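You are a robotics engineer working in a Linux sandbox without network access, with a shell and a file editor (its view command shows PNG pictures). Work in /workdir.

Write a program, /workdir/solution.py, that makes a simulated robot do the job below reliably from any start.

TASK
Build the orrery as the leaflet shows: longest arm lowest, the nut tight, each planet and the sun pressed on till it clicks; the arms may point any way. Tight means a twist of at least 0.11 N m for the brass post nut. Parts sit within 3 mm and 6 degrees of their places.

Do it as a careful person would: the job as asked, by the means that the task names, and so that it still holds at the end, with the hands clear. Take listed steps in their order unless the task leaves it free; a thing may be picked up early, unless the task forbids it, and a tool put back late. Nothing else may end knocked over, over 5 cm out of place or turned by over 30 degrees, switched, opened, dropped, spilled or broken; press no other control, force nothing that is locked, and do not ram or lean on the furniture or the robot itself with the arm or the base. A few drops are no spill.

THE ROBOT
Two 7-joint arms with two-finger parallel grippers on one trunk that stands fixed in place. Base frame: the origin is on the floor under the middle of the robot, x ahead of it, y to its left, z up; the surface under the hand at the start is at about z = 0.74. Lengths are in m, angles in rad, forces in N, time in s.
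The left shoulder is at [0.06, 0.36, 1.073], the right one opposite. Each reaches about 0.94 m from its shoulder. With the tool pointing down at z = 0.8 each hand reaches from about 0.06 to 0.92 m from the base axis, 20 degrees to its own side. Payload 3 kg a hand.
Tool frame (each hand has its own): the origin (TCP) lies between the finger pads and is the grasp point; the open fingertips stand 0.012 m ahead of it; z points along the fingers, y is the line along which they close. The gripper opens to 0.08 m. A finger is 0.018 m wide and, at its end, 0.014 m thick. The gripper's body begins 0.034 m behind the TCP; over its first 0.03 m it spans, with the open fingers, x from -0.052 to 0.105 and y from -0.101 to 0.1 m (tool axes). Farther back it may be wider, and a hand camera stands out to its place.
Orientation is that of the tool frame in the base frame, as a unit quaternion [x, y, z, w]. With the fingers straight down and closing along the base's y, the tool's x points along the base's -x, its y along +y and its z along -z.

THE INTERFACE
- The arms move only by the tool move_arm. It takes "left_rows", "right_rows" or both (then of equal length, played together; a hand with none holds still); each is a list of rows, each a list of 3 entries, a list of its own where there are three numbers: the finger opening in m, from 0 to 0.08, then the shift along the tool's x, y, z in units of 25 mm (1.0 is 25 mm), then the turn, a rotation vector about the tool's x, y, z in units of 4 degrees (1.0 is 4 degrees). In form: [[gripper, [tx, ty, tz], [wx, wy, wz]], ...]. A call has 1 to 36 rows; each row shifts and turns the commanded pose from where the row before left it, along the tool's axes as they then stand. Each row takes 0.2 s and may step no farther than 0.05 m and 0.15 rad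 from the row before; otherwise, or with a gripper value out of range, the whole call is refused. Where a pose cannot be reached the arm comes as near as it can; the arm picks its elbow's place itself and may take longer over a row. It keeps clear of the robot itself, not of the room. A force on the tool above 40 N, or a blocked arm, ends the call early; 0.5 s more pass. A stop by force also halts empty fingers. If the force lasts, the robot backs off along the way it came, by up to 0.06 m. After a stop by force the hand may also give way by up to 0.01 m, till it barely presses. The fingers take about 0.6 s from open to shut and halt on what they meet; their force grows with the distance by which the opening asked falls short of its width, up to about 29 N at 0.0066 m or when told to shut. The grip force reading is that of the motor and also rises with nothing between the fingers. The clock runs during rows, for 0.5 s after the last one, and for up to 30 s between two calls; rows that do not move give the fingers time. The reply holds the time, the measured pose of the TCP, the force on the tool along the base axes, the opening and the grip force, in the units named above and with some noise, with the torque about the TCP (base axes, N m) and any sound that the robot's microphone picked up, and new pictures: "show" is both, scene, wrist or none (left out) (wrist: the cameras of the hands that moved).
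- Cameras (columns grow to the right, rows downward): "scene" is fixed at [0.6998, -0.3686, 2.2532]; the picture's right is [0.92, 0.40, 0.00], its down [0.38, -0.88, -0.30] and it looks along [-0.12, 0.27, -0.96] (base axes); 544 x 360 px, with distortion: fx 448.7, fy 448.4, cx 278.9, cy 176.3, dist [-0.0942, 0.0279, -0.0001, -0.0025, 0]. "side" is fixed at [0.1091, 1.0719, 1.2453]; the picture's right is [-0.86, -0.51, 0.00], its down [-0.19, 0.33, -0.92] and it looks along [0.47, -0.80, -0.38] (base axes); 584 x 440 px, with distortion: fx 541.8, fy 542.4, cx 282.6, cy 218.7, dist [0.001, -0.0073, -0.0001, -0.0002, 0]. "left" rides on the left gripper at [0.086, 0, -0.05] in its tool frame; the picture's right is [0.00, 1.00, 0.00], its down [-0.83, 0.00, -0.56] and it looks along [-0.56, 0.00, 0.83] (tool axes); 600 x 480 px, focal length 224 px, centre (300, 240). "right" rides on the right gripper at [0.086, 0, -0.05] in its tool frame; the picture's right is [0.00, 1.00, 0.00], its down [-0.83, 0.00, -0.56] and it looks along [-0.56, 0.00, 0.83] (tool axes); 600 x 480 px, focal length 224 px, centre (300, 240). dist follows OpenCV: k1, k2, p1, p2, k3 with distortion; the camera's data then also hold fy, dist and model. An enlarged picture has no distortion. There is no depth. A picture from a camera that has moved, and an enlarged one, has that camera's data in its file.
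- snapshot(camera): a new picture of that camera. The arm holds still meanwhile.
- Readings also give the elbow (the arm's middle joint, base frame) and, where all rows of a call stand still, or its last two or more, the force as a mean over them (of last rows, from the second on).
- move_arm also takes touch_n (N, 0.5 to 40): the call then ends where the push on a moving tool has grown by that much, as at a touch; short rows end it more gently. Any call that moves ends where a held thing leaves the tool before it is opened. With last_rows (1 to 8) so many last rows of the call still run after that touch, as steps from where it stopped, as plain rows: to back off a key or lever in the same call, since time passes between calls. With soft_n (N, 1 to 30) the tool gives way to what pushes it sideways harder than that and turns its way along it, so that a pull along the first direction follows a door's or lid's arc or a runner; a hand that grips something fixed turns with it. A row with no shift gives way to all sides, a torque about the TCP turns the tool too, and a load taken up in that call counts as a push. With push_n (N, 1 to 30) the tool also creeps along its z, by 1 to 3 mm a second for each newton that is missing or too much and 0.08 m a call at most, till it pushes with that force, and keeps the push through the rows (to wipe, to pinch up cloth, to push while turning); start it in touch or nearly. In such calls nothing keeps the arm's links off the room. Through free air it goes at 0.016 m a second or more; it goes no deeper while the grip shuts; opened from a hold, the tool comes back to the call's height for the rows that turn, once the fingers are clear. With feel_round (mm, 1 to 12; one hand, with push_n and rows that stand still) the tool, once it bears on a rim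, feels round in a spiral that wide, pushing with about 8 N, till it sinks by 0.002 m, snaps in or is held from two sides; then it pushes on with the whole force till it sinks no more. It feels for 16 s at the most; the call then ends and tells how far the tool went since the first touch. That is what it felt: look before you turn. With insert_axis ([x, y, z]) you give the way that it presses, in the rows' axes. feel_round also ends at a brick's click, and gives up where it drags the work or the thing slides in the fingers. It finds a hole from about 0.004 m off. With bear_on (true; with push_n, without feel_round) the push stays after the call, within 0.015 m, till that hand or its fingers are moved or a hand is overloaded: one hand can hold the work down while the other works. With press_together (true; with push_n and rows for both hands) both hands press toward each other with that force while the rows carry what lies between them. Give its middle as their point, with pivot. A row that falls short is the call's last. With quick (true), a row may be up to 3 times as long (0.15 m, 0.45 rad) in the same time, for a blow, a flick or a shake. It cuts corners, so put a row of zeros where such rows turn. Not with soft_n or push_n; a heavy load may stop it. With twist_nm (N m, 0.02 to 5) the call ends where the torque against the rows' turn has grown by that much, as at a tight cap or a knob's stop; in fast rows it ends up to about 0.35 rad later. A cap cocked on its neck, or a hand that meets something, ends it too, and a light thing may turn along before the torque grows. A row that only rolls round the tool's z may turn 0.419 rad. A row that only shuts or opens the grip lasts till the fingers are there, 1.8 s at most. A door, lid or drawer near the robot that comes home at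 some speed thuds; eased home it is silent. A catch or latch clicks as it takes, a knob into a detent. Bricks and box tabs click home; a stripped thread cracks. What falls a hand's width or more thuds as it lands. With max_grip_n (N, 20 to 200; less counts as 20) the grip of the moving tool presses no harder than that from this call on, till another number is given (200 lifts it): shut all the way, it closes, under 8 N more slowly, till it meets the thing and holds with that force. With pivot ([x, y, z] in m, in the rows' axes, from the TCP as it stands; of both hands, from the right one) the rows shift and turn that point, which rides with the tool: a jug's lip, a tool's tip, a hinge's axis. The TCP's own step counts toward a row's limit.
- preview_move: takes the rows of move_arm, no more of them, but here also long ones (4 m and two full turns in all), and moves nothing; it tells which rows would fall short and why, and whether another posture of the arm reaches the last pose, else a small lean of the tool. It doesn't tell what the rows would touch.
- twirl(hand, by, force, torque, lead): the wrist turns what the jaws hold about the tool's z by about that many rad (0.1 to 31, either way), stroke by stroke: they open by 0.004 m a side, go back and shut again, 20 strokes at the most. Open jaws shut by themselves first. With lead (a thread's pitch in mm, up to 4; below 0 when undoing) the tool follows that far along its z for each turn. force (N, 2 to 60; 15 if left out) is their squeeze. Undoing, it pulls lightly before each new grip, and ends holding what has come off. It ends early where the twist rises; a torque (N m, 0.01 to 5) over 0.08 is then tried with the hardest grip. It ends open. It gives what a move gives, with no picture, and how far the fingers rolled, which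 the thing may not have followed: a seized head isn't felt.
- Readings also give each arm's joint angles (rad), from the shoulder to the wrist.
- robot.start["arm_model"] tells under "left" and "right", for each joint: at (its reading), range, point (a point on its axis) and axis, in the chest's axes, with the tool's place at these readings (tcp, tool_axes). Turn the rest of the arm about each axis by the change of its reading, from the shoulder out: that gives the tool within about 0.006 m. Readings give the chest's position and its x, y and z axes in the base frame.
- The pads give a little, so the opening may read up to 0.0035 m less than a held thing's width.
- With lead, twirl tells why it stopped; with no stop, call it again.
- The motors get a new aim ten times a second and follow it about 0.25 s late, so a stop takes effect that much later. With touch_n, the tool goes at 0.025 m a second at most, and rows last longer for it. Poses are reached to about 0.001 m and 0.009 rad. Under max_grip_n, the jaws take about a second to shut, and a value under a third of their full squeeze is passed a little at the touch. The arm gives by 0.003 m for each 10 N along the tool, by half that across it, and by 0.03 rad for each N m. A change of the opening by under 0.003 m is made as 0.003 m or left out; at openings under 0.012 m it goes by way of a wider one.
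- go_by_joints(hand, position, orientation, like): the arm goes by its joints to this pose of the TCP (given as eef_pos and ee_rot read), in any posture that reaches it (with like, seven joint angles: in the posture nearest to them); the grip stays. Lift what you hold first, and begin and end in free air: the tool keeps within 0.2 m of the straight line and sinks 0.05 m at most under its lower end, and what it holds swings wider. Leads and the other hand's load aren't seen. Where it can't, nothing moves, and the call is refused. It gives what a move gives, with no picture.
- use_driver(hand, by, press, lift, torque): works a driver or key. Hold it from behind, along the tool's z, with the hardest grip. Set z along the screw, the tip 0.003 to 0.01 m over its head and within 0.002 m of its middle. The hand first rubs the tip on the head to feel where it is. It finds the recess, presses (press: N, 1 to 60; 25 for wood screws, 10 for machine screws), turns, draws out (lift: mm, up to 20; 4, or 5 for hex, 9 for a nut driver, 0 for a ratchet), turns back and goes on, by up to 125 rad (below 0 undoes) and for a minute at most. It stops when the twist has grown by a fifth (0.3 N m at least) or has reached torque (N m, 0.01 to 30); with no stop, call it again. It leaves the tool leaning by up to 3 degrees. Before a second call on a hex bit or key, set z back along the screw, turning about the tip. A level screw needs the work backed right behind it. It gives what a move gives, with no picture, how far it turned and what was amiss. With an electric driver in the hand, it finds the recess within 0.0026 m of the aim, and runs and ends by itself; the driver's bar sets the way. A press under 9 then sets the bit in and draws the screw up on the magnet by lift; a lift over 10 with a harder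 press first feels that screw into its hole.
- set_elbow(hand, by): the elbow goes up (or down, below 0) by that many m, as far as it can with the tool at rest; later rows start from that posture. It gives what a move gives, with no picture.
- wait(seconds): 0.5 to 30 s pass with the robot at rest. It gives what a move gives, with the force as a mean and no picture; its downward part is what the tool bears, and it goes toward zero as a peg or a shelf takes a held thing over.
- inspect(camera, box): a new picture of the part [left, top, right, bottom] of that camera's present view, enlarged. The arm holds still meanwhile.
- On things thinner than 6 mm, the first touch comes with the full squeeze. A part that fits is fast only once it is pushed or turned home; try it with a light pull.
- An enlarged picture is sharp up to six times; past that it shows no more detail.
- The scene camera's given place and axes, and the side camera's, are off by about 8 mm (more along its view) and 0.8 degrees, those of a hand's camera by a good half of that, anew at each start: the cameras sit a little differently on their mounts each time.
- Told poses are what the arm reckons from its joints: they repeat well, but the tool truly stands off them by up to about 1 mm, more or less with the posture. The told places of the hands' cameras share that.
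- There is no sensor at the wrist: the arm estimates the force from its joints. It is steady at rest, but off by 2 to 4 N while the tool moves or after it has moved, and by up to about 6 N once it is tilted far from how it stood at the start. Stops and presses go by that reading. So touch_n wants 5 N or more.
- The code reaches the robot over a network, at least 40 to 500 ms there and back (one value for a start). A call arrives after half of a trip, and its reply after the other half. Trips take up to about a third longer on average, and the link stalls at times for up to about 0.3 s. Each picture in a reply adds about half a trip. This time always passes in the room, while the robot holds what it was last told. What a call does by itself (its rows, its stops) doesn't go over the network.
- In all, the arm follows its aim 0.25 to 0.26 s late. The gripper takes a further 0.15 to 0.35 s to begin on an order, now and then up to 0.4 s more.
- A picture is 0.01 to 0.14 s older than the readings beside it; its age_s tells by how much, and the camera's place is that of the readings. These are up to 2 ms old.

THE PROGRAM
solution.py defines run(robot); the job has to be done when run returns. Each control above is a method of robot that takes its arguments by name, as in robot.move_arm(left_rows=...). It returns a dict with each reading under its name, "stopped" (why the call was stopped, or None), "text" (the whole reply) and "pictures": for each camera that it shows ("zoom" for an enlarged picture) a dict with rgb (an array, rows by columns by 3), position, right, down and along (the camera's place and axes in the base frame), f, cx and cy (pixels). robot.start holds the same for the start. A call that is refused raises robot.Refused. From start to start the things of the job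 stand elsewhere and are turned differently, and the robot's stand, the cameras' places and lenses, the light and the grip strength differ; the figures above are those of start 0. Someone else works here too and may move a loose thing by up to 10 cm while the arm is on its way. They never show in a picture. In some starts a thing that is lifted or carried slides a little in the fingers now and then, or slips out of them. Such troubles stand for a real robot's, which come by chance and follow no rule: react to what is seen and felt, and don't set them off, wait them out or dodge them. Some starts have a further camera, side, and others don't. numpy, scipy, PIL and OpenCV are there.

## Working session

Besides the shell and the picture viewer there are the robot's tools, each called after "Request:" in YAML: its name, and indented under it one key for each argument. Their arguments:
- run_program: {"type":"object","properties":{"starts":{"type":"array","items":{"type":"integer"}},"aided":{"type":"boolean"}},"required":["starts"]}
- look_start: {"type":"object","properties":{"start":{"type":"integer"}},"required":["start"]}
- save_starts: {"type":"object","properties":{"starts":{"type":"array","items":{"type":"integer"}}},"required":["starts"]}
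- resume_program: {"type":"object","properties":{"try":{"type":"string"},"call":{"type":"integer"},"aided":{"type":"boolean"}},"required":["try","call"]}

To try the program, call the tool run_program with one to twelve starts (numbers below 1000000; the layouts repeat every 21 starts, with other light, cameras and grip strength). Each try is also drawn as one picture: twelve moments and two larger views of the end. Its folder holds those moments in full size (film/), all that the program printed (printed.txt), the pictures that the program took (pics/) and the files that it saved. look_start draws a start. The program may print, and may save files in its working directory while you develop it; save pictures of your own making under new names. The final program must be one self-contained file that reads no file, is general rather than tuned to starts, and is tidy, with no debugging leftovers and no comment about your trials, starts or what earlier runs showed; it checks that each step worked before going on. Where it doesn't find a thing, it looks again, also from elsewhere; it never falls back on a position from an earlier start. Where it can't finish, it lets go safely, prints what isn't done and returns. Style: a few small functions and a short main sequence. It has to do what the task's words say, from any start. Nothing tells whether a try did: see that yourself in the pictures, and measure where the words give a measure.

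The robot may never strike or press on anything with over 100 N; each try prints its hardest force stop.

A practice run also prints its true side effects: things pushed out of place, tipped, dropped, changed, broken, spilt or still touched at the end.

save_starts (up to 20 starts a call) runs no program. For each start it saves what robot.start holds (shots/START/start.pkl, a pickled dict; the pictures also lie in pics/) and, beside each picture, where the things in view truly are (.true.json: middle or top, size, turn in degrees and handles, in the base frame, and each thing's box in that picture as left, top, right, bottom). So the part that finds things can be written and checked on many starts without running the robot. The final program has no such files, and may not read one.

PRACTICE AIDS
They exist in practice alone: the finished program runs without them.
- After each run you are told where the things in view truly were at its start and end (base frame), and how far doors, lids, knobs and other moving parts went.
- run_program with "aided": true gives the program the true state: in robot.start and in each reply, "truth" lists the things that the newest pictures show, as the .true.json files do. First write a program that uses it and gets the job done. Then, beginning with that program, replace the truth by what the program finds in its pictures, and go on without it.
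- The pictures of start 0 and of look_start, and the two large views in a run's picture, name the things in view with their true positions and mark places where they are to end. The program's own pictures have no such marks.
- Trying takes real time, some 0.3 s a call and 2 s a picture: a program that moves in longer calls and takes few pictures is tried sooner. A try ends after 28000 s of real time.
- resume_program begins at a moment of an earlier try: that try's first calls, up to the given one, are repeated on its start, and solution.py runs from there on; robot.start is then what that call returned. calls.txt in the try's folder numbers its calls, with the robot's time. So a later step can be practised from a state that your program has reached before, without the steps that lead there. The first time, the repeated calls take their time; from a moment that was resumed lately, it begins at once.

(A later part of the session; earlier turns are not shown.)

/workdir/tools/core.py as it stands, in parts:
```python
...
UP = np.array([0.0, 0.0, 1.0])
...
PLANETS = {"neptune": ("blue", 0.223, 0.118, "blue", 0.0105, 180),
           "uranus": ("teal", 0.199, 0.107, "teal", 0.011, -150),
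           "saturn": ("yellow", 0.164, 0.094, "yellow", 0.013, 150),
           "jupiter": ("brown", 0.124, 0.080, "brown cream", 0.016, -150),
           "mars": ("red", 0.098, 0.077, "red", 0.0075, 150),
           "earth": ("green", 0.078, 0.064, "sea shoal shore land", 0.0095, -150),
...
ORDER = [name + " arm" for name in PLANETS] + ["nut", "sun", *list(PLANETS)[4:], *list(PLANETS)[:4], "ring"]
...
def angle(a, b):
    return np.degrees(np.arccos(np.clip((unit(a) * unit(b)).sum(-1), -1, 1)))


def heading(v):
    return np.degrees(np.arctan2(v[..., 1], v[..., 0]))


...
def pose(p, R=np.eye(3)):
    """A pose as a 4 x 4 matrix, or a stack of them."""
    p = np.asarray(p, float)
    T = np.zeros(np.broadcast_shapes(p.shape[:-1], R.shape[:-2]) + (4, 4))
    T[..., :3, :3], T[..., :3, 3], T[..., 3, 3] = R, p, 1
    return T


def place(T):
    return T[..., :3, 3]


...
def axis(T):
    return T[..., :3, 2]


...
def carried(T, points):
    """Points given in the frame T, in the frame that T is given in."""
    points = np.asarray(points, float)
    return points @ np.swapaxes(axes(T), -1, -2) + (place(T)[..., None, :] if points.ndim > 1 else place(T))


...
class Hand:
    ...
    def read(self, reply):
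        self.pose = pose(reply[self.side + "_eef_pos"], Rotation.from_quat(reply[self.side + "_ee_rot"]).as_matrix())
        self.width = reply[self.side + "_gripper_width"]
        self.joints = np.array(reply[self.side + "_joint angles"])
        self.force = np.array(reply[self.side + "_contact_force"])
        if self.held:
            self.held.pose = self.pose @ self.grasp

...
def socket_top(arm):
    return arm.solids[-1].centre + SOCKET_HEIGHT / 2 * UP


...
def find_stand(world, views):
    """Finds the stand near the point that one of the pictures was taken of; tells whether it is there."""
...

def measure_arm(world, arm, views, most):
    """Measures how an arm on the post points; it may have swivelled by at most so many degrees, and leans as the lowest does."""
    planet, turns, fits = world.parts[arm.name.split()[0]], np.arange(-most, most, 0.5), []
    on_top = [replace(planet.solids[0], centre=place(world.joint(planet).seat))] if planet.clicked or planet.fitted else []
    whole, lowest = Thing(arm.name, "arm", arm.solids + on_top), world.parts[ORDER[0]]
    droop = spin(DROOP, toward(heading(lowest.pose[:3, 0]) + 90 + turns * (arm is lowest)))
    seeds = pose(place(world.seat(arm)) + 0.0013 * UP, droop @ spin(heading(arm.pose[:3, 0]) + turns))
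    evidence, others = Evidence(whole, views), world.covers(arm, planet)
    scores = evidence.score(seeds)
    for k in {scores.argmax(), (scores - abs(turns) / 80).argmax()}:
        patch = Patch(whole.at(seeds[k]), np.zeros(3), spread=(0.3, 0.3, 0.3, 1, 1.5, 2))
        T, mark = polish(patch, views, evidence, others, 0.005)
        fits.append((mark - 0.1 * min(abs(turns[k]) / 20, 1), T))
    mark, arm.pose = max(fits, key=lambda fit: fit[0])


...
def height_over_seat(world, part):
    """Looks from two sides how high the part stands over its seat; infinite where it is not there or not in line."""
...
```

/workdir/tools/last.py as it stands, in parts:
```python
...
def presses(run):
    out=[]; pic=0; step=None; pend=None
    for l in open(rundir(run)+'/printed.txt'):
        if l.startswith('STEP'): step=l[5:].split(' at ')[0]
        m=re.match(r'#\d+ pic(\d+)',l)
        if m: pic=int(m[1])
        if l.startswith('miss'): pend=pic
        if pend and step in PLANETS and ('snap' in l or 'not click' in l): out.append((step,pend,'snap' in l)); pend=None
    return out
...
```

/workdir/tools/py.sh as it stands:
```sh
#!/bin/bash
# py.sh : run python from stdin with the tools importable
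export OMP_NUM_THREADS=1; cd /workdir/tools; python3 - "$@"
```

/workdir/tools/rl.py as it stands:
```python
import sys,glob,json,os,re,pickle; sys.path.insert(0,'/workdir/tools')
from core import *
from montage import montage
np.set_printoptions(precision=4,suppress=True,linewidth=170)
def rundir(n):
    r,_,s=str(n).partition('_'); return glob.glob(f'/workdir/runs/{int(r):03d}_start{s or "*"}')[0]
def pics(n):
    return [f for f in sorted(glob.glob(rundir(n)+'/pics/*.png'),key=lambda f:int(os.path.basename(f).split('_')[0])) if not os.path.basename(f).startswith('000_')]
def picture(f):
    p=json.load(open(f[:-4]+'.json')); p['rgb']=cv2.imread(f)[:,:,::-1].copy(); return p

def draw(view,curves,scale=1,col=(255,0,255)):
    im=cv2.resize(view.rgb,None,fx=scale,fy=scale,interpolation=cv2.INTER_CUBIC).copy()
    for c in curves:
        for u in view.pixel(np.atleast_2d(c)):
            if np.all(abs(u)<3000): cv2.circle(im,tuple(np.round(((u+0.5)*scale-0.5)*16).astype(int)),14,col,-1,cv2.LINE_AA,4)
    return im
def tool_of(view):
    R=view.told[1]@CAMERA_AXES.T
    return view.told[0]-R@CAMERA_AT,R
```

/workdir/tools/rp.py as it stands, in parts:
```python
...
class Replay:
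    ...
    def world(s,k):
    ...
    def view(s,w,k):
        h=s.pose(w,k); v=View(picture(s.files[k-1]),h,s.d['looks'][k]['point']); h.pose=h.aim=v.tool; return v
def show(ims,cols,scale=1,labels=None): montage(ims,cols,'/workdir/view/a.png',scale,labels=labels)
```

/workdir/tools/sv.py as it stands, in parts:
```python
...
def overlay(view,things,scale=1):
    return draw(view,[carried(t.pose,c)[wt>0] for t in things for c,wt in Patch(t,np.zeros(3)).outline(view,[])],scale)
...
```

```bash
cd /workdir && cat tools/presses.py; cd tools && python3 presses.py 65 | cut -c1-170 | awk '{print}' | grep -v "snap *$" | tail -40
```

```text
"""presses.py RUN [regex]: force profile of each press: lean, last miss, then (sunk mm: Fz)"""
import sys,re,glob
for d in sorted(glob.glob(f'/workdir/runs/{int(sys.argv[1]):03d}_start*')):
    step=None; rows=[]; miss=''; n=0
    for l in open(d+'/printed.txt'):
        if l.startswith('STEP'): step=l[5:].split(' at ')[0]
        if not step or 'arm' in step or step in('nut','ring'): continue
        m=re.match(r"#(\d+) t=\d+ ([LR]) move +\[([^]]*)\] y(\S+) p(\S+) F \[([^]]*)\]",l)
        if l.startswith('miss'): miss=re.sub(r' +',' ',l[5:].strip()); rows=[]; n+=1
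        elif m and miss:
            rows.append((m[2],[float(x) for x in m[3].split(',')],[int(x) for x in m[6].split(',')],m[5]))
        if ('snap' in l or 'not click' in l) and rows:
            rows=[r for r in rows if r[0]==rows[0][0] and r[1][2]<rows[0][1][2]+0.002]
            print(d.split('start')[1],step,n,miss,'p'+rows[0][3],' '.join(f"{1000*(rows[0][1][2]-r[1][2]):.0f}:{r[2][2]-rows[0][2][2]}" for r in rows[1:]),'SNAP' if 'snap' in l else 'NO'); rows=[]; miss=''; n=0
114 uranus 7 [0.12 0.48 2.12] 0.3 w0.82 p41 0:1 2:4 3:7 3:7 4:8 5:10 6:8 8:9 SNAP
114 saturn 8 [-0.24 0.03 2.11] 0.4 w0.80 p35 1:2 1:4 2:5 3:7 4:8 4:9 5:11 5:12 7:11 9:11 SNAP
114 jupiter 11 [-0.25 -0.29 2. ] 0.6 w0.89 [-0.2 1.5 0.6] p27 1:2 2:4 3:5 4:6 5:9 5:11 6:12 7:15 9:13 10:13 SNAP
115 sun 2 [0.28 0.11 2.27] 0.1 w0.80 p22 1:0 2:2 3:4 3:6 4:7 5:8 5:10 5:12 6:13 6:15 7:17 9:15 10:16 SNAP
115 mars 9 [-0.18 -0.26 1.93] 0.3 w0.74 p37 0:2 1:5 2:7 2:8 4:8 5:9 7:9 7:8 SNAP
115 earth 4 [0.1 0.08 2.5 ] 0.2 w0.80 p43 1:2 2:4 3:5 4:6 6:7 7:7 8:7 SNAP
115 venus 8 [0.01 0.34 1.87] 0.7 w0.72 p32 1:2 3:3 3:4 4:6 5:6 6:7 8:6 9:6 SNAP
115 mercury 2 [-0.29 -0.17 1.7 ] 0.4 w0.72 p41 2:0 3:2 3:6 4:6 5:7 6:8 7:10 10:7 SNAP
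115 neptune 8 [-0.09 0.18 2.59] 0.4 w0.82 [-0.6 1.9 1.3] p30 1:1 2:2 3:3 4:6 5:8 7:6 8:7 SNAP
115 uranus 4 [-0.23 -0.03 1.97] 0.1 w0.82 p29 1:1 2:3 2:3 3:5 4:7 5:9 7:6 9:7 SNAP
115 saturn 5 [ 0.12 -0.04 2.19] 0.3 w0.77 p35 1:1 1:3 2:5 3:8 4:8 5:10 5:11 6:14 9:9 SNAP
115 jupiter 8 [-0.13 0.09 2.25] 0.4 w0.88 p33 1:1 2:3 2:6 3:7 4:10 5:11 5:12 5:14 6:16 8:15 10:15 SNAP
117 sun 6 [-0.49 -0.32 2.38] 0.1 w0.79 [ 0.3 1.6 -2. ] p22 1:1 2:4 3:5 3:8 5:8 5:12 5:13 6:15 6:17 9:13 10:14 SNAP
117 mars 13 [0.17 0.42 2.64] 0.5 w0.72 [ 0.9 2.4 -0.1] p60 1:2 2:4 3:4 4:6 5:7 7:5 8:6 SNAP
117 earth 7 [-0.19 0.07 2.3 ] 0.2 w0.79 p32 1:2 2:5 3:7 4:8 5:9 5:12 7:7 9:9 SNAP
117 venus 6 [0.17 0.32 2.73] 0.7 w0.74 p65 1:1 2:2 3:4 4:6 5:8 7:5 SNAP
117 mercury 3 [-0.11 0.35 2.19] 0.2 w0.76 p40 1:1 2:4 3:4 5:3 5:4 6:5 7:8 7:9 9:11 SNAP
117 neptune 4 [-0.04 -0.09 2.03] 0.2 w0.79 p31 1:1 2:3 3:3 4:3 5:4 6:3 8:4 SNAP
117 uranus 7 [0.19 0.03 2.39] 0.3 w0.76 p28 1:1 2:1 3:5 4:6 5:8 5:11 6:12 9:9 SNAP
117 saturn 6 [0.05 0.24 2.32] 0.6 w0.75 p30 1:1 2:2 2:4 3:6 4:8 4:8 5:10 6:12 8:10 SNAP
117 jupiter 7 [0.1 0.22 1.99] 0.6 w0.81 p20 1:1 1:3 2:5 3:6 4:8 5:10 6:11 7:11 9:11 SNAP
119 sun 2 [-0.11 0.06 2.02] 0.1 w0.86 p22 1:0 2:3 3:4 3:5 4:6 5:7 5:8 6:10 6:11 6:13 7:16 10:14 SNAP
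119 mars 5 [ 0.01 -0.42 1.91] 0.5 w0.75 p35 1:1 1:4 3:4 3:4 4:5 6:5 8:6 SNAP
119 earth 7 [0.39 0.09 1.31] 0.2 w0.67 p31 1:1 2:3 3:6 3:7 4:7 5:9 5:11 9:8 SNAP
119 venus 5 [ 0.24 -0.21 2.67] 0.2 w0.73 p37 0:1 1:4 1:6 1:8 1:9 2:11 2:12 3:15 3:16 3:17 4:18 10:12 12:11 14:11 17:9 22:5 22:6 25:6 NO
119 venus 9 [ 0.15 -0.3 1.85] 0.2 w0.76 p34 1:1 2:2 3:4 3:5 4:5 5:6 6:7 9:5 SNAP
119 mercury 4 [-0.13 0.16 1.51] 0.1 w0.73 p92 2:0 2:2 3:5 4:4 5:5 8:4 9:3 SNAP
119 neptune 6 [-0.07 0.09 1.74] 0.1 w0.82 p40 1:2 2:3 3:6 4:6 4:8 5:10 8:7 SNAP
119 uranus 7 [-0.13 0.32 2.23] 0.2 w0.71 p42 1:1 2:3 3:4 4:5 5:6 6:8 8:7 SNAP
119 saturn 5 [-0.14 -0.13 2.09] 0.6 w0.78 p44 1:1 2:2 3:4 3:6 3:8 4:9 5:10 5:12 6:14 6:16 9:14 SNAP
119 jupiter 6 [0.21 0.2 2.53] 0.2 w0.86 p37 1:2 2:4 3:6 3:7 4:8 5:10 6:12 6:13 9:10 SNAP
121 sun 4 [0.17 0.33 2.36] 0.4 w0.83 p23 1:1 2:4 2:4 3:5 4:6 5:7 5:9 6:11 6:13 6:14 7:16 10:12 SNAP
121 mars 3 [-0.07 0.34 1.49] 0.2 w0.81 p38 1:1 2:1 3:5 3:8 5:6 6:6 7:7 8:8 8:9 11:8 SNAP
121 earth 4 [0.19 0.14 2.28] 0.1 w0.80 p31 1:2 2:4 2:6 3:8 4:9 4:11 5:13 8:9 SNAP
121 venus 7 [-0.31 -0.16 1.98] 0.3 w0.76 p56 1:1 2:3 2:4 3:5 4:6 5:7 5:7 8:7 SNAP
121 mercury 5 [ 0.1 -0.4 1.93] 0.4 w0.77 p78 2:1 3:3 3:5 3:9 6:7 6:8 9:5 10:5 SNAP
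121 neptune 5 [-0.31 0.12 2.69] 0.3 w0.87 p30 1:2 2:4 3:6 4:7 5:8 6:8 7:9 9:8 SNAP
121 uranus 8 [ 0.4 -0.01 2.13] 0.4 w0.77 p41 1:1 2:3 3:5 4:6 5:7 6:9 6:10 9:9 SNAP
121 saturn 6 [-0.1 0.21 2.23] 0.2 w0.78 p32 1:1 2:4 2:5 3:6 4:9 5:9 5:10 6:12 7:13 10:13 SNAP
121 jupiter 8 [0. 0.22 1.77] 0.4 w0.85 p38 1:1 2:2 2:3 3:5 4:7 4:8 5:9 6:12 6:12 7:13 8:15 9:14 11:15 SNAP
```

```bash
cd /workdir && cat src/20_view.py src/45_finding.py
```

```text
# ---------------------------------------------------------------- pictures

class View:
    """A picture of a point with its camera, and the parts of the robot that may hide something in it."""

    def __init__(self, picture, hand, point):
        self.rgb, self.hand, self.point = picture["rgb"], hand, point
        self.blinds = hand.body()[1:] + hand.other.body()
        u, _, vt = np.linalg.svd(np.column_stack([picture[k] for k in ("right", "down", "along")]))
        self.told = pose(picture["position"], u @ vt)
        self.tool = self.told @ inv(pose(CAMERA_AT, CAMERA_AXES))
        self.f, self.scale = picture["f"], picture["f"] / max((point - place(self.told)) @ axis(self.told), 0.05)
        self.centre = np.array([picture["cx"], picture["cy"]]) - 0.5
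        self.remount(hand.mount)

    def remount(self, mount):
        """Corrects the camera's told pose by a shift and a turn in its own axes."""
        camera = self.told @ pose(mount[:3], turn(mount[3:]))
        self.eye, self.axes = place(camera), axes(camera)
        return self

    @cached_property
    def tone(self):
        return np.sqrt(cv2.GaussianBlur(self.rgb.astype(np.float32), (0, 0), 0.7) + 4)

    @cached_property
    def shades(self):
        """For each pixel the three figures of COLOURS."""
        red, green, blue = np.moveaxis(np.log(cv2.GaussianBlur(self.rgb.astype(np.float32), (0, 0), 0.8) + 2), 2, 0)
        a, b, light = red - green - self.hand.cast[0], blue - green - self.hand.cast[1], (red + green + blue) / 3
        ground = np.any([np.hypot(a - COLOURS[k][0], b - COLOURS[k][1]) < 0.045 for k in ("table", "wood")], 0)
        return np.dstack([a, b, light - np.median(light[ground | (ground.mean() < 0.05)])]).astype(np.float32)

    def likeness(self, colours):
        """How like one of the colours each pixel is, from 0 to 1; a paler or deeper shade still counts."""
        total = 0
        for a, b, light, spread in (COLOURS[name] for name in colours.split()):
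            depth, (x, y) = np.hypot(a, b), unit(np.array([a + 1e-6, b]))
            scales = np.array([[0.012 + 0.21 * depth], [0.02 + 0.06 * depth], [spread]])
            matrix = np.array([[x, y, 0, -depth], [-y, x, 0, 0], [0, 0, 1, -light]]) / scales
            total += np.exp(-0.5 * (cv2.transform(self.shades, matrix) ** 2).sum(2))
        return np.minimum(total, 1)

    def uncovered(self, things):
        """1 for the pixels that none of the things takes up; the robot counts only before the picture's point."""
        mask, far = np.ones(self.rgb.shape[:2], np.float32), norm(self.point - self.eye) + 0.01
        for thing in things:
            for solid in thing.solids:
                points = carried(thing.pose, np.concatenate(solid.edges(carried(inv(thing.pose), self.eye))))
                points = points[(points - self.eye) @ self.axes[:, 2] > 0.035]
                if len(points) and (thing not in self.blinds or norm(points - self.eye, axis=1).min() < far):
                    hull = cv2.convexHull(np.round(self.pixel(points)).astype(np.int32))
                    cv2.fillConvexPoly(mask, hull, 0)
        return cv2.erode(mask, np.ones((5, 5)))

    def pixel(self, points):
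        v = (points - self.eye) @ self.axes
        return self.centre + self.f * v[..., :2] / np.maximum(v[..., 2:], 1e-3)

    def ray(self, pixels):
        d = (np.asarray(pixels, float) - self.centre) / self.f
        return unit(np.concatenate([d, np.ones_like(d[..., :1])], -1) @ self.axes.T)

    def on_level(self, pixels, z):
        d = self.ray(pixels)
        return self.eye + d * (z - self.eye[2]) / d[..., 2:]

    def inside(self, pixels, margin=3):
        return ((pixels > margin) & (pixels < np.array(self.rgb.shape[1::-1]) - 1 - margin)).all(-1)


def sample(image, pixels):
    """The image's values at the pixels, 0 outside it."""
    count = pixels.size // 2
    rows = np.resize(pixels.astype(np.float32), (count // 256 + 1, 256, 2))
    values = cv2.remap(image, rows, None, cv2.INTER_LINEAR).reshape((-1,) + image.shape[2:])
    return values[:count].reshape(pixels.shape[:-1] + image.shape[2:])


def soften(image, sigma):
    shrink = max(1, int(sigma / 3))
    small = cv2.resize(image, None, fx=1 / shrink, fy=1 / shrink, interpolation=cv2.INTER_AREA)
    return cv2.resize(cv2.GaussianBlur(small, (0, 0), sigma / shrink), image.shape[::-1])


def edge_profiles(view, curve, reach, bright_line=False):
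    """Looks across a curve: its pixels, its normals, the steps along these and how strong an edge each step shows."""
    pixels = view.pixel(curve)
    along = unit(np.gradient(pixels, axis=0) + 1e-9)
    across = along[:, ::-1] * [1, -1]
    steps = np.arange(-reach - 2, reach + 2.1, 0.5)
    probes = pixels[:, None] + steps[:, None] * across[:, None]
    tones = sum(sample(view.tone, probes + k * along[:, None]) for k in (-1.5, 0, 1.5)) / 3
    if bright_line:
        return pixels, across, steps[4:-4], (2 * tones[:, 4:-4] - tones[:, :-8] - tones[:, 8:])[..., :2].sum(-1)
    return pixels, across, steps[2:-2], norm(tones[:, 4:] - tones[:, :-4], axis=-1)


def nearest_edges(view, curve, reach, bright_line):
    """The edges that lie best beside a curve: their pixels, their normals and their strengths."""
    pixels, across, steps, strength = edge_profiles(view, curve, reach, bright_line)
    before, here, after = strength[:, :-2], strength[:, 1:-1], strength[:, 2:]
    peaks = here * ((here >= before) & (here > after)) * np.exp(-0.5 * (steps[1:-1] / reach) ** 2)
    best = np.arange(len(pixels)), peaks.argmax(1)
    a, b, c = before[best], here[best], after[best]
    offset = steps[1:-1][best[1]] + 0.25 * np.clip((a - c) / np.minimum(a - 2 * b + c, -1e-6), -1, 1)
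    return pixels + offset[:, None] * across, across, np.clip(peaks[best] - 0.2, 0, 1)


def fit_edges(model, guess, spread, reaches, bright_lines=0):
    """Fits model(x), rows of view, curve and weight, to the edges; gives x and the share of matched points."""
    guess, z = np.array(guess, float), np.zeros(len(guess))
    for reach in reaches:
        curves = model(guess + z * spread)
        found = [nearest_edges(view, curve, reach, k < bright_lines) for k, (view, curve, _) in enumerate(curves)]
        edges, normals, strengths = (np.concatenate(column) for column in zip(*found))
        weights = np.concatenate([weight * view.inside(view.pixel(curve), reach + 4) for view, curve, weight in curves])

        def misses(z):
            pixels = np.concatenate([view.pixel(curve) for view, curve, _ in model(guess + z * spread)])
            return ((pixels - edges) * normals).sum(1)

        miss, step = misses(z), np.zeros(len(z))
        slope = np.column_stack([(misses(z + e * 1e-3) - miss) / 1e-3 for e in np.eye(len(z))])
        for k in range(8):
            left = miss + slope @ step
            w = weights * strengths / (1 + (left / max(0.5, 0.5 * reach * 0.7 ** k)) ** 2)
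            step -= np.linalg.solve(slope.T @ (slope * w[:, None]) + np.eye(len(z)), slope.T @ (w * left) + z + step)
        z = z + step
    return guess + z * spread, float(np.average(np.minimum(2 * strengths, 1) * (abs(left) < 1.3), weights=weights + 1e-9))


# ---------------------------------------------------------------- finding things in pictures

class Evidence:
    """What some pictures show of a thing's colours, where no known thing covers them."""

    def __init__(self, thing, views, known=()):
        self.views, self.masks = views, [view.uncovered([*view.blinds, *known]) for view in views]
        self.probes = [(*solid.probes(), solid.colour) for solid in thing.solids if solid.colour]
        self.maps = [[[soften(like, blur * view.scale) for _, blur in spots]
                      for view, mask in zip(views, self.masks) for like in [mask * view.likeness(colours)]]
                     for spots, _, colours in self.probes]

    def score(self, poses, count=None):
        """How well the colours of the thing's solids, or of its first ones, show at each pose.

        As glare can wash a colour out, a picture that shows it counts more than one that does not."""
        scores = []
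        for (spots, _, _), maps in zip(self.probes[:count], self.maps):
            inner, outer = (carried(poses, points) for points, _ in spots)
            shown, seen = 0, 0.25
            for view, mask, (here, around) in zip(self.views, self.masks, maps):
                pixels = view.pixel(inner)
                stands_out = sample(here, pixels) - sample(around, view.pixel(outer))
                weight = sample(mask, pixels) * (1 + 3 * np.maximum(stands_out, 0))
                shown, seen = shown + weight * stands_out, seen + weight
            scores.append(np.sqrt(np.maximum((shown / seen).mean(1) + 0.02, 0)))
        return np.average(scores, 0, [weight for _, weight, _ in self.probes[:count]])

    def climb(self, poses, about, shift, twist):
        """Shakes each pose about a point of the thing, ever less, and keeps the best; gives them best first."""
        random = np.random.default_rng(0)
        for size in (1, 1, 0.6, 0.6, 0.35, 0.35, 0.2, 0.1):
            x = random.normal(size=(len(poses), 150, 6)) * np.repeat([shift, np.radians(twist)], 3) * size
            x[:, 0], x[:, 1:75, :3] = 0, 0
            trials = nudged(poses[:, None], x * random.integers(0, 2, x.shape), about)
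            scores = self.score(trials.reshape(-1, 4, 4)).reshape(len(poses), -1)
            poses = trials[np.arange(len(poses)), scores.argmax(1)]
        return poses[np.argsort(-scores.max(1))]


@dataclass
class Patch:
    """The piece of a thing within the span round a point of it; the spread, in mm and degrees, tells how sure its pose is."""
    thing: Thing
    about: np.ndarray
    span: float = 1.0
    spread: tuple = (3, 3, 3, 5, 5, 5)

    def outline(self, view, others):
        """Its edges in the thing's frame, with weights for what shows of them."""
        T, curves = self.thing.pose, []
        for curve in (c for solid in self.thing.solids for c in solid.edges(carried(inv(T), view.eye))):
            pixels = view.pixel(carried(T, curve))
            weight = np.minimum(norm(np.gradient(pixels, axis=0), axis=1) / 3, 1) * view.inside(pixels)
            curves.append((curve, weight * (norm(curve - self.about, axis=1) < self.span)))
        points, weights = (np.concatenate(column) for column in zip(*curves))
        some = np.flatnonzero(weights)
        if len(some):
            weights[some] *= in_sight(view.eye, carried(T, points[some]), [self.thing, *view.blinds, *others])
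        parts = np.split(weights, np.cumsum([len(curve) for curve, _ in curves])[:-1])
        return [(curve, weight) for (curve, _), weight in zip(curves, parts) if weight.any()]


def best_shift(patch, views, others):
    """The patch's pose after the shift that brings most of its outline onto edges, be they faint or strong; and how much."""
    T, steps = patch.thing.pose, np.linspace(-2, 2, 21)
    units = np.column_stack(grid(steps, steps, steps))
    shifts, middle = units * patch.spread[:3] / 1000 @ axes(T).T, carried(T, patch.about)
    scores = -0.01 * (units ** 2).sum(1)
    for view in views:
        moves, curves = view.pixel(middle + shifts) - view.pixel(middle), patch.outline(view, others)
        reach, table = int(abs(moves).max()) + 2, 0
        if not curves or reach > 100:
            continue
        moved = np.column_stack(grid(*[np.arange(-reach, reach + 1)] * 2))[:, ::-1]
        for curve, weight in curves:
            _, across, offsets, strength = edge_profiles(view, carried(T, curve), 1.5 * reach)
            index = np.round(2 * (moved @ across.T - offsets[0])).astype(int)
            table += np.tanh(strength)[np.arange(len(curve)), index] @ weight / (20 + sum(w.sum() for _, w in curves))
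        table = table.reshape(2 * reach + 1, -1).astype(np.float32)
        scores += sample(np.maximum(table, cv2.dilate(table, np.ones((5, 5))) - 0.03), moves + reach)
    return shifted(T, shifts[scores.argmax()]), scores.max()


def locate(patch, views, others, deep=0):
    """The patch's pose after its best shift, tried from that many steps to and fro along the first camera's ray."""
    ray, fits = unit(carried(patch.thing.pose, patch.about) - views[0].eye), []
    for step in range(-deep, deep + 1):
        moved = patch.thing.at(shifted(patch.thing.pose, 0.003 * step * ray))
        T, score = best_shift(replace(patch, thing=moved), views, others)
        fits.append((score - 0.015 * abs(step), T))
    return max(fits, key=lambda fit: fit[0])[1]


def register(patch, views, others, former):
    """Finds the patch in each of two pictures and shifts the second camera till they agree; gives the share that matches.

    It is looked for where both pictures show it best, where it was last seen and at a former pose."""
    told, fits = views[1].eye, []
    for start in (locate(patch, views, others), patch.thing.pose, former):
        views[1].eye, trial = told, replace(patch, thing=patch.thing.at(start))
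        found = [locate(trial, [view], others) for view in views]
        first, second = (carried(T, patch.about) for T in found)
        rays = unit(np.array([first - views[0].eye, told - second]))
        along = np.linalg.solve(rays @ rays.T + np.diag([0.1, 0]), rays @ (second - first))
        trial.thing.pose, views[1].eye = shifted(found[0], along[0] * rays[0]), told + first - second + along @ rays
        (T,), match = refine([trial], views, others, 0.0005, play=0.001)
        fits.append((match - 10 * norm(views[1].eye - told), match, T, views[1].eye))
    _, match, patch.thing.pose, views[1].eye = max(fits, key=lambda fit: fit[0])
    return match


def refine(patches, views, others=(), slack=0.002, play=None):
    """The poses at which the patches' edges, looked for within the slack, fit the pictures; and the share that matches.

    Each later camera may shift a little to agree with the first; given more play for that, it stays shifted."""
    curves = [(k, view, *edge) for k, patch in enumerate(patches) for view in views for edge in patch.outline(view, others)]
    if not curves:
        return [patch.thing.pose for patch in patches], 0.0
    _, *later = dict.fromkeys(view for _, view, _, _ in curves)

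    def poses(x):
        return [nudged(patch.thing.pose, x[6 * k:6 * k + 6], patch.about) for k, patch in enumerate(patches)]

    def shifts(x):
        return dict(zip(later, x[6 * len(patches):].reshape(-1, 3)))

    def model(x):
        T, shift = poses(x), shifts(x)
        return [(view, carried(T[k], curve) - shift.get(view, 0), weight) for k, view, curve, weight in curves]

    units = [np.repeat([0.001, 0 if patch.thing.kind == "sun" else np.radians(1)], 3) for patch in patches]
    spread = np.append(np.multiply(units, [patch.spread for patch in patches]), [play or 0.0004] * 3 * len(later))
    reaches = np.round(np.geomspace(np.clip(slack * max(view.scale for view in views), 4, 24), 2, 4))
    x, match = fit_edges(model, 0 * spread, spread, reaches)
    for view, shift in shifts(x).items():
        view.eye = view.eye + shift * bool(play)
    return poses(x), match


def rests(thing):
    """The ways in which the thing can lie, each with the height of its origin."""
    if thing.kind == "arm":
        leans = spin([0, 88, -88], [1, 0, 0])
    elif thing.kind == "planet":
        r = thing.solids[0].half[0]
        leans = spin([0, 51, 122] if thing.name == "saturn" else [4 + np.degrees(np.arccos(r / (r + PEG_LENGTH)))], [0, 1, 0])
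    else:
        leans = spin([0, 90] if thing.kind == "nut" else [0], [0, 1, 0])
    return [(R, (thing.beads[:, 3] - thing.beads[:, :3] @ R[2]).max()) for R in leans]


def peaks(points, values, count, apart):
    """Where the values are highest, no two nearer than apart."""
    values, found = values.copy(), []
    while len(found) < count and values.max() > -1:
        found.append(values.argmax())
        values[norm((points - points[found[-1]]).reshape(len(points), -1), axis=1) < apart] = -1
    return found


def polish(patch, views, evidence, others, slack=0.002):
    """The patch's pose fitted to the edges, and its mark, up to about 1."""
    for reach in (slack, slack / 2):
        (patch.thing.pose,), match = refine([patch], views, others, reach)
    return patch.thing.pose, 0.5 * match + 0.7 * evidence.score(patch.thing.pose[None])[0]


def best_fit(thing, views, evidence, seeds, about, others):
    """The winner and its mark, of seed poses worked up by colours, an arm's also by hub and bar alone, then by edges."""
    ends = np.array([thing.solids[0].centre, thing.solids[-1].centre])
    seeds = [group[peaks(carried(group, ends) * [[1], [0.3]], evidence.score(group, count), 12 // len(seeds), 0.012)]
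             for group in seeds for count in ((None, 2) if thing.kind == "arm" else (None,))]
    twist = 0 if thing.kind == "sun" else 9
    poses = [*evidence.climb(np.concatenate(seeds), about, 0.003, twist)[:5], *[T for group in seeds for T in group[:2]]]
    fits = [polish(Patch(thing.at(T), about), views, evidence, others) for T in poses]
    return max(((T, mark * thing.allows(carried(T, ends[0]))) for T, mark in fits), key=lambda fit: fit[1])


def search(world, thing, views, low, high):
    """The likeliest pose of a thing that lies between two corners, and its mark; an arm may lean across a tray's edge."""
    known = world.covers(thing) + [replace(world.props[2], solids=world.props[2].solids[1:])]
    yaws, leans = grid(np.arange(0, 360, 2), [0, -11, 6]) if thing.kind == "arm" else grid(np.arange(0, 360, 15), [0])
    evidence, anchor = Evidence(thing, views, known), thing.solids[0].centre
    ground, seeds = np.column_stack(grid(*[np.arange(a, b, 0.004) for a, b in zip(low[:2], high[:2])], [0])), []
    ground[:, 2] = world.floor(ground)
    for R, height in rests(thing):
        spots = ground + (height + R[2] @ anchor) * UP
        values = np.where(thing.allows(spots), evidence.score(pose(spots - R @ anchor, R), 1), -1)
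        turns = spin(yaws) @ spin(leans, [0, 1, 0]) @ R
        seeds.append(pose(spots[peaks(spots, values, 40, 0.014)][:, None] - turns @ anchor, turns).reshape(-1, 4, 4))
    seeds += [] if thing.pose is None else [thing.pose[None]]
    return best_fit(thing, views, evidence, seeds, anchor, known)


def edge_maps(view, mask):
    """How much of an edge each pixel shows across each of eight directions, the maps one below the other."""
    tone, pixels = cv2.GaussianBlur(view.tone, (0, 0), 0.00025 * view.scale), np.indices(mask.shape)[::-1].transpose(1, 2, 0)
    steps = 0.0005 * view.scale * toward(90 + 22.5 * np.arange(8))[:, :2]
    rises = [norm(sample(tone, pixels + step) - sample(tone, pixels - step), axis=-1) for step in steps]
    return np.vstack([(np.tanh(rise / 2) - 0.4) * mask * view.inside(pixels, 6) for rise in rises]).astype(np.float32)


def peg_scores(planet, ways, shifts, view, others):
    """How well the planet's edges and its peg's brass show in the picture, for each shift and each way of its axis."""
    centre, radius, eye = place(planet.pose), planet.solids[0].half[0], unit(view.eye - place(planet.pose))
    mask = view.uncovered([*view.blinds, *[thing for thing in others if thing.kind in ("arm", "nut")]])
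    brass, edges = (soften(view.likeness(BRASS), 0.0009 * view.scale) - 0.35) * mask, edge_maps(view, mask)
    curves = [curve for solid in planet.solids[1:] for curve in solid.edges(toward(0))]
    points, steps = np.concatenate(curves)[::3], np.concatenate([np.gradient(curve, axis=0) for curve in curves])[::3]
    shown = np.array([in_sight(0.15 * R[:, 2], points, [planet.at(np.eye(4))]) for R in spin(np.arange(0, 181, 5), [0, 1, 0])])
    aside = unit(np.cross(ways, eye))
    poses = pose(centre, np.stack([np.cross(aside, ways), aside, ways], -1))
    pixels = view.pixel(carried(poses, points))
    along = view.pixel(carried(poses, points + steps)) - pixels
    weights = 400 / view.scale * shown[np.round(angle(ways, eye) / 5).astype(int)] * norm(along, axis=-1) * view.inside(pixels)
    pixels[..., 1] += len(mask) * (np.round(heading(along) / 22.5) % 8)
    core = centre - ways[:, None] * (radius + np.append(np.linspace(0.001, PEG_LENGTH - 0.001, 8), PEG_LENGTH + 0.0015))[:, None]
    beside = norm(np.cross(unit(core - view.eye), centre - view.eye), axis=-1) > planet.bounds.half[0] + 0.0005
    core, shares = view.pixel(core), beside * np.append(np.ones(8), -2)
    return np.array([(sample(brass, core + move) * shares).sum(1) + (sample(edges, pixels + move) * weights).sum(1)
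                     for move in view.pixel(centre + shifts) - view.pixel(centre)])


def find_peg(planet, views, others, held):
    """The planet's pose and its mark, after trying its peg all round; a held one first in its own hand's picture."""
    k, evidence, fits = np.arange(4000)[:, None], Evidence(planet, views, others), []
    ways = toward(137.508 * k[:, 0]) * np.sqrt(1 - (k / 2000 - 1) ** 2) + (k / 2000 - 1) * UP
    doubts, steps = np.interp(angle(ways, axis(planet.pose)), [0, 5, 30, 180], [0, 0.05, 0.6, 1]), np.arange(-2, 2.1)
    shifts = grid(steps, np.arange(-6.4, 6.5, 0.8), [0]) if held else grid(steps, steps, steps)
    shifts = np.column_stack(shifts) @ views[0].axes.T / 1000
    scores = sum(peg_scores(planet, ways, shifts, view, others) for view in views[:1 if held else None])
    scores -= doubts + 0.1 * (norm(shifts, axis=1, keepdims=True) / 0.002) ** 2
    best = scores.max(0) - scores.min()
    for k in {*peaks(ways, best, 3, 0.15), *peaks(ways, best, 4, 0.7), doubts.argmin()}:
        turned = swing(axis(planet.pose), ways[k]) @ axes(planet.pose)
        patch = Patch(planet.at(pose(place(planet.pose) + shifts[scores[:, k].argmax()], turned)), np.zeros(3))
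        patch.thing.pose = locate(replace(patch, spread=(1, 1, 1)), views, others, 3 * held)
        T, mark = polish(patch, views, evidence, others, 0.001)
        fits.append((mark + 0.02 * best[k], T, mark))
    return max(fits, key=lambda fit: fit[0])[1:]


def find_hole(sun, view):
    """The sun's pose if the picture shows its hole, the one sharp rim on its smooth face; else None."""
    (T,), _ = refine([Patch(sun, np.zeros(3))], [view], slack=0.005)
    across = np.column_stack(grid(*[np.arange(-64, 65)] * 2, [0]))
    poses = pose(place(T), swing(-UP, unit(view.eye - place(T))) @ turn(np.radians(across[norm(across, axis=1) < 64])))
    light = view.tone.sum(-1)
    sharp = np.tanh(norm(np.gradient(soften(light, 0.0003 * view.scale)), axis=0) * view.scale / 8000)
    rim, around = (sample(sharp, view.pixel(carried(poses, circle(-SUN_FLAT * UP, UP, r)))).mean(1) for r in (0.0031, 0.006))
    return poses[(rim - 0.3 * around).argmax()] if (rim - around).max() > 0.3 else None


def search_prop(thing, views, low, high):
    """The pose of a wide thing that stands about square to the table's edge between two corners, if it shows."""
    evidence = Evidence(thing, views)
    x, y, turned = grid(*[np.arange(a, b, 0.01) for a, b in zip(low, high)], np.arange(-12, 13, 3))
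    poses = pose(np.column_stack([x, y, TABLE_Z + 0 * x]), spin(turned))
    for _ in range(2):
        scores = evidence.score(poses)
        x, y, turned = grid(*[np.arange(-0.006, 0.0061, 0.001)] * 2, np.arange(-2, 2.1, 0.5))
        best, poses = poses[scores.argmax()], poses[scores.argmax()] @ pose(np.column_stack([x, y, 0 * x]), spin(turned))
    return best if scores.max() > 0.27 else None
```

```bash
cd /workdir && grep -n "def overlay" -A14 tools/sv.py; grep -n "def crop" -A6 tools/sv.py; tools/py.sh <<'E'
from rp import *
import core
ims=[]
for run,ks in (('65_106',(360,361)),('65_108',(314,315))):
    R=Replay(run); w=R.world(ks[0]); views=[R.view(w,k) for k in ks]; part=w.parts['jupiter']; part.clicked=True
    core.two_looks=lambda *a:views
    h=height_over_seat(w,part); print(h)
    for v in views: ims.append(overlay(v,[part,w.parts['jupiter arm']]))
show(ims,2)
E
```

```text
20:def overlay(view,things,scale=1):
21-    return draw(view,[carried(t.pose,c)[wt>0] for t in things for c,wt in Patch(t,np.zeros(3)).outline(view,[])],scale)
22-def crop(view,thing,px=260,about=None,span=None,things=()):
23-    p=carried(thing.pose,thing.bounds.centre if about is None else about); u=view.pixel(p); half=max(24,(span/2 if span else 1.2*norm(thing.bounds.half))*view.f/((p-view.eye)@view.axes[:,2])); k=px/2/half
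24-    M=np.array([[k,0,px/2-k*u[0]],[0,k,px/2-k*u[1]]]); im=cv2.warpAffine(view.rgb,M,(px,px),flags=cv2.INTER_CUBIC)
25-    for t in (thing,*things):
26-      for c,wt in Patch(t,np.zeros(3)).outline(view,[]):
27-        for q in view.pixel(carried(t.pose,c))[wt>0]: cv2.circle(im,tuple(np.round((q*k+M[:,2])*16).astype(int)),10,(255,0,255),-1,cv2.LINE_AA,4)
28-    return im
29-def error(w,part):
30-    """Distance between the truth's middle and that of the found pose, and the tilts."""
31-    key=part.name.split()[0]+(' arm' if part.kind=='arm' else ' ball' if part.kind=='planet' else '')
32-    t=[t for n,t in w.truth.items() if n.endswith(key)]
33-    if not t: return None
34-    return 1000*norm(carried(part.pose,part.bounds.centre)-t[0]['centre']), angle(axis(part.pose),UP)-t[0]['tilt']
22:def crop(view,thing,px=260,about=None,span=None,things=()):
23-    p=carried(thing.pose,thing.bounds.centre if about is None else about); u=view.pixel(p); half=max(24,(span/2 if span else 1.2*norm(thing.bounds.half))*view.f/((p-view.eye)@view.axes[:,2])); k=px/2/half
24-    M=np.array([[k,0,px/2-k*u[0]],[0,k,px/2-k*u[1]]]); im=cv2.warpAffine(view.rgb,M,(px,px),flags=cv2.INTER_CUBIC)
25-    for t in (thing,*things):
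26-      for c,wt in Patch(t,np.zeros(3)).outline(view,[]):
27-        for q in view.pixel(carried(t.pose,c))[wt>0]: cv2.circle(im,tuple(np.round((q*k+M[:,2])*16).astype(int)),10,(255,0,255),-1,cv2.LINE_AA,4)
28-    return im
0.005629764272866631
0.010846368072265664
```

View /workdir/view/a.png

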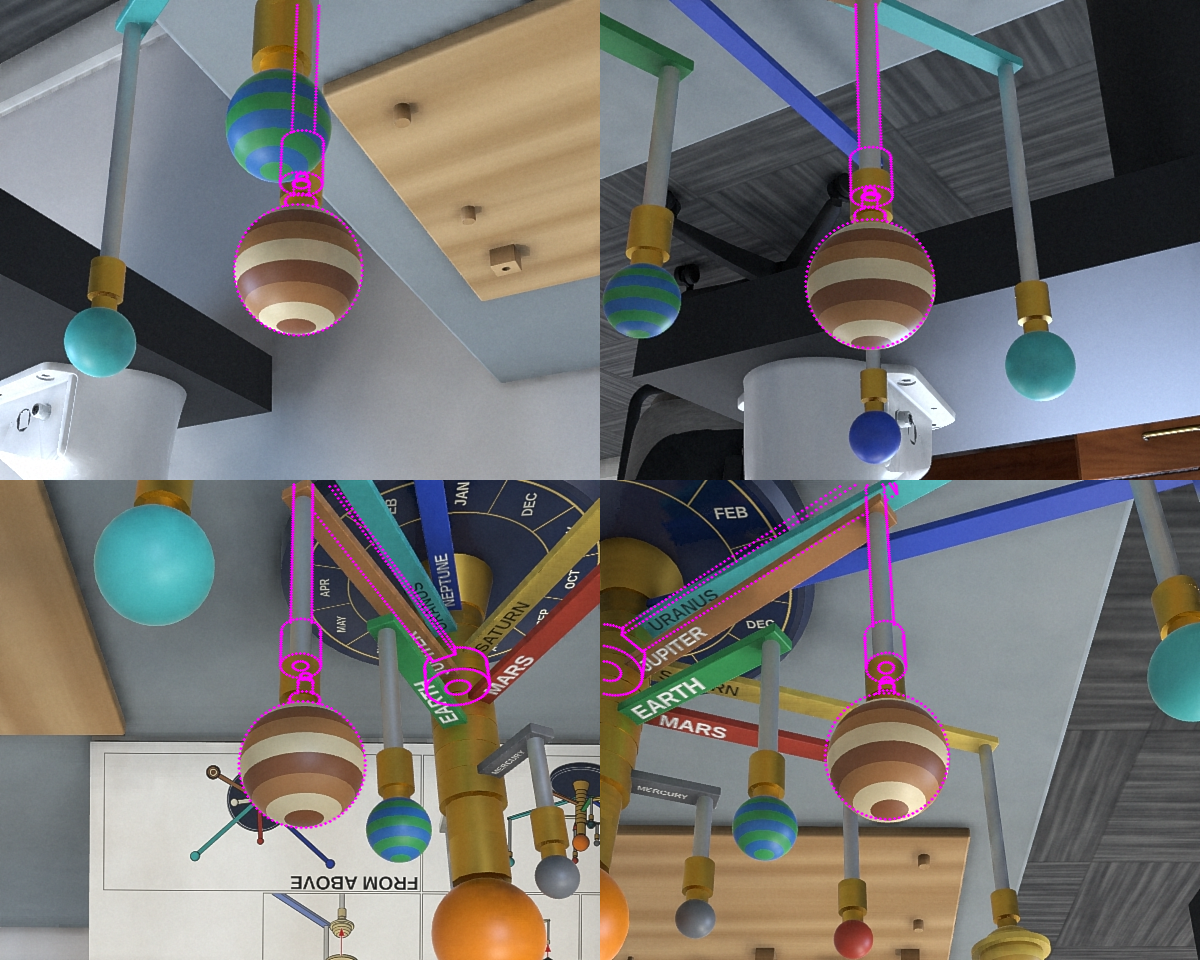

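```bash
cd /workdir && tools/py.sh <<'E'
from rp import *
import core
for run,ks in (('65_106',(357,359,360,364,365)),('65_108',(311,313,314,318,319))):
    R=Replay(run)
    for k in ks:
        w=R.world(k); a=w.parts['jupiter arm']; print(run,k,np.round(carried(a.pose,socket_top(a)),4),np.round(place(a.pose),4),'tilt',round(angle(axis(a.pose),UP),1),round(heading(axis(a.pose))), 'nep',round(heading(w.parts['neptune arm'].pose[:3,0])))
R=Replay('65_108'); w=R.world(314); v=R.view(w,313); im=overlay(v,[w.parts['jupiter arm'],w.parts['uranus arm'],w.parts['neptune arm']])
R=Replay('65_106'); w=R.world(360); v2=R.view(w,359); im2=overlay(v2,[w.parts['jupiter arm'],w.parts['uranus arm'],w.parts['neptune arm']])
show([im,im2],2)
E
```

```text
65_106 357 [0.4995 0.0446 0.8902] [0.6041 0.1163 0.8147] tilt 2.6 175 nep 180
65_106 359 [0.4995 0.0442 0.8904] [0.604  0.1159 0.8147] tilt 2.6 175 nep 180
65_106 360 [0.4965 0.0365 0.8804] [0.6017 0.1159 0.814 ] tilt 6.1 -146 nep 180
65_106 364 [0.499  0.0417 0.8815] [0.6017 0.1178 0.8077] tilt 3.0 -163 nep 180
65_106 365 [0.4963 0.0418 0.8883] [0.6008 0.1151 0.8142] tilt 2.8 -160 nep 180
65_108 311 [ 0.4481 -0.021   0.8872] [0.5558 0.0486 0.8143] tilt 3.4 -166 nep -165
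65_108 313 [ 0.4482 -0.021   0.8871] [0.5561 0.0489 0.8146] tilt 3.6 -163 nep -165
65_108 314 [ 0.4443 -0.0216  0.8829] [0.5544 0.0486 0.8142] tilt 5.1 -154 nep -165
65_108 318 [ 0.4474 -0.0216  0.8778] [0.5557 0.0466 0.8043] tilt 3.1 -166 nep -165
65_108 319 [ 0.4429 -0.018   0.8855] [0.5538 0.0484 0.8142] tilt 4.5 -177 nep -165
```

```bash
cd /workdir && for r in 064 065; do awk '/^STEP/{n=$2 ($3=="arm"?"A":"")} /^seated/{h=$2*1000; if (n!~/A$/ && n!="nut") printf "%s %s\n", n, $2}' runs/${r}_start*/printed.txt; done | awk '{a[$1]=a[$1] " " ($2=="inf"?"inf":sprintf("%.1f",$2*1000))} END{for(k in a) print k, a[k]}'
```

```text
mercury  -0.2 -0.5 -0.3 -0.2 -0.2 0.2 -0.5 -0.1 0.2 0.4 0.6 0.2 0.0 0.1 -0.2 -0.0 0.4 0.5 -0.1 0.3 -0.3
venus  0.1 1.1 -0.3 -0.3 1.5 0.7 -0.5 inf -0.1 0.7 -0.3 0.4 -0.3 -0.0 0.4 -0.1 -0.0 -0.4 -0.4 0.7 -0.5 0.5
ring  -0.1 -0.3 -0.2 -0.3 0.2 inf -0.1 inf 1.0 -0.3 -0.5 -0.1 -0.2 -0.1 -0.2 0.0 -0.2 -0.4
uranus  0.4 0.6 0.4 -0.2 0.2 0.1 -0.2 0.5 -0.5 0.5 -0.0 -0.1 -0.0 -0.6 -0.4 -0.4 -0.1
mars  0.1 -0.0 -0.5 -0.3 0.4 -0.3 0.1 -0.2 -0.3 0.6 -0.1 0.6 0.7 0.5 -0.5 0.3 0.4 -0.5 0.3 0.6 -0.5 0.2 -0.3
saturn  -0.4 0.8 -0.3 -0.6 -0.2 -0.2 -0.3 0.6 -0.4 -0.2 -0.5 -0.5 -0.4 0.1 0.6 0.2
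sun  -0.4 0.7 0.7 -0.1 0.7 0.0 -0.1 -0.1 -1.1 0.9 -0.3 0.6 0.5 0.9 0.3 1.8 -0.1 0.7 0.2 0.3 -0.4 0.9 0.6
neptune  -0.5 0.7 -0.2 -0.0 0.0 -0.4 -0.4 0.3 -0.3 1.0 0.1 -0.1 -0.4 0.8 0.8 -0.3 -0.5 0.8 -0.6
earth  0.1 0.7 0.4 inf -0.1 -0.1 -0.1 0.5 0.7 -0.4 0.4 -0.5 0.0 -0.2 0.5 0.8 0.9 -0.0 -0.2 -0.2 -0.2 -0.1 0.1
jupiter  -0.0 -0.2 0.4 -0.5 -0.1 -0.4 5.6 0.1 10.8 -0.3 -0.2 0.0 -0.5 -0.4 -0.2 0.6 -0.2 -0.5
```

```bash
cd /workdir && cat > tools/rv.py <<'E'
"""rv.py: socket position by review (several spreads) against the last watch before the press"""
from rp import *
import core,re,inspect
src=inspect.getsource(core.measure_arm)
variants={}
for name,sp in dict(now='(0.3, 0.3, 0.3, 1, 1.5, 2)',mid='(0.3, 0.3, 0.1, 0.3, 0.3, 2)',tight='(0.2, 0.2, 0.05, 0.1, 0.05, 2)').items():
    ns=dict(vars(core)); exec(re.sub(r'spread=\([^)]*\)','spread='+sp,src),ns); variants[name]=ns['measure_arm']
out={k:[] for k in variants}
for run in sys.argv[1:]:
    R=Replay(run); L=open(rundir(run)+'/printed.txt').read().split('\n'); step=None; snapped=False
    for i,l in enumerate(L):
        if l.startswith('STEP'): step=l[5:].split(' at ')[0]; snapped=False
        m=re.match(r'#\d+ pic(\d+)',l)
        if m: last=int(m[1])
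        if 'snap' in l and step in PLANETS: snapped=True
        if l.startswith('dial') and snapped:
            snapped=False; w=R.world(last); v=R.view(w,last); arm=w.parts[step+' arm']; w.parts[step].clicked=True
            before=arm.pose; good=carried(before,socket_top(arm)); find_stand(w,[v]); measure_arm(w,w.parts[ORDER[0]],[v],180)
            row=[]
            for k,f in variants.items():
                arm.pose=before; f(w,arm,[v],180); e=1000*(carried(arm.pose,socket_top(arm))-good); out[k].append(e); row.append(np.round(e,1))
            if max(abs(r[2]) for r in row)>3: print(run,step,*row,flush=True)
for k,e in out.items(): e=np.array(e); print(k,len(e),'mean',e.mean(0).round(1),'sd',e.std(0).round(1),'max',abs(e).max(0).round(1))
E
cd tools && time python3 rv.py 65_106 65_108 65_114 65_117 65_109 65_110 65_113 65_115 65_119 65_121
```

```text
65_106 earth [-2.3 -2.8 -3.1] [-1.3 -0.9 -0.8] [-1.4 -0.8 -0.6]
65_106 jupiter [ -3.   -7.7 -10. ] [-2.2 -0.8 -1.5] [-2.5 -0.3 -0.7]
65_108 saturn [ 0.   3.7 -4.5] [ 1.2  0.4 -0.6] [ 1.4 -0.6  0.7]
65_108 jupiter [-4.  -0.6 -4.2] [-1.7  1.3  0.9] [-1.4  1.5  1.8]
65_117 uranus [-0.9  1.1  1.3] [-0.4  2.5  3.6] [-0.3  2.5  3.7]
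65_117 saturn [ 2.1  3.  -4. ] [ 2.7  0.5 -0.8] [ 2.7 -0.5  1.2]
65_109 saturn [-1.3  2.9 -5.1] [-0.1  0.  -1.7] [-0.2 -0.5 -0.4]
65_109 jupiter [-3.4 -1.8 -3.2] [-2.4  0.7  0.5] [-2.2  1.   1.5]
65_110 saturn [-0.8  2.1 -3.6] [-0.3 -0.1 -1.3] [-0.2 -1.   0.4]
65_115 saturn [-3.8  2.4 -3.2] [-1.3  2.9  0.1] [-1.3  2.6  0.7]
65_119 saturn [-1.7  2.6 -4. ] [-0.8  0.2 -1.1] [-0.3 -1.1  1.5]
65_121 saturn [-1.4  1.3 -3.6] [-1.1 -0.3 -1.8] [-1.  -1.2 -0.5]
now 80 mean [-1.1  0.1 -1.1] sd [1.4 1.7 1.8] max [ 4.   7.7 10. ]
mid 80 mean [-0.7  0.4 -0. ] sd [1.2 1.3 1.1] max [3.  3.3 3.6]
tight 80 mean [-0.7  0.4  0.5] sd [1.1 1.4 1.1] max [2.9 4.1 3.7]
real	1m45.014s
user	1m39.253s
sys	0m8.204s
```

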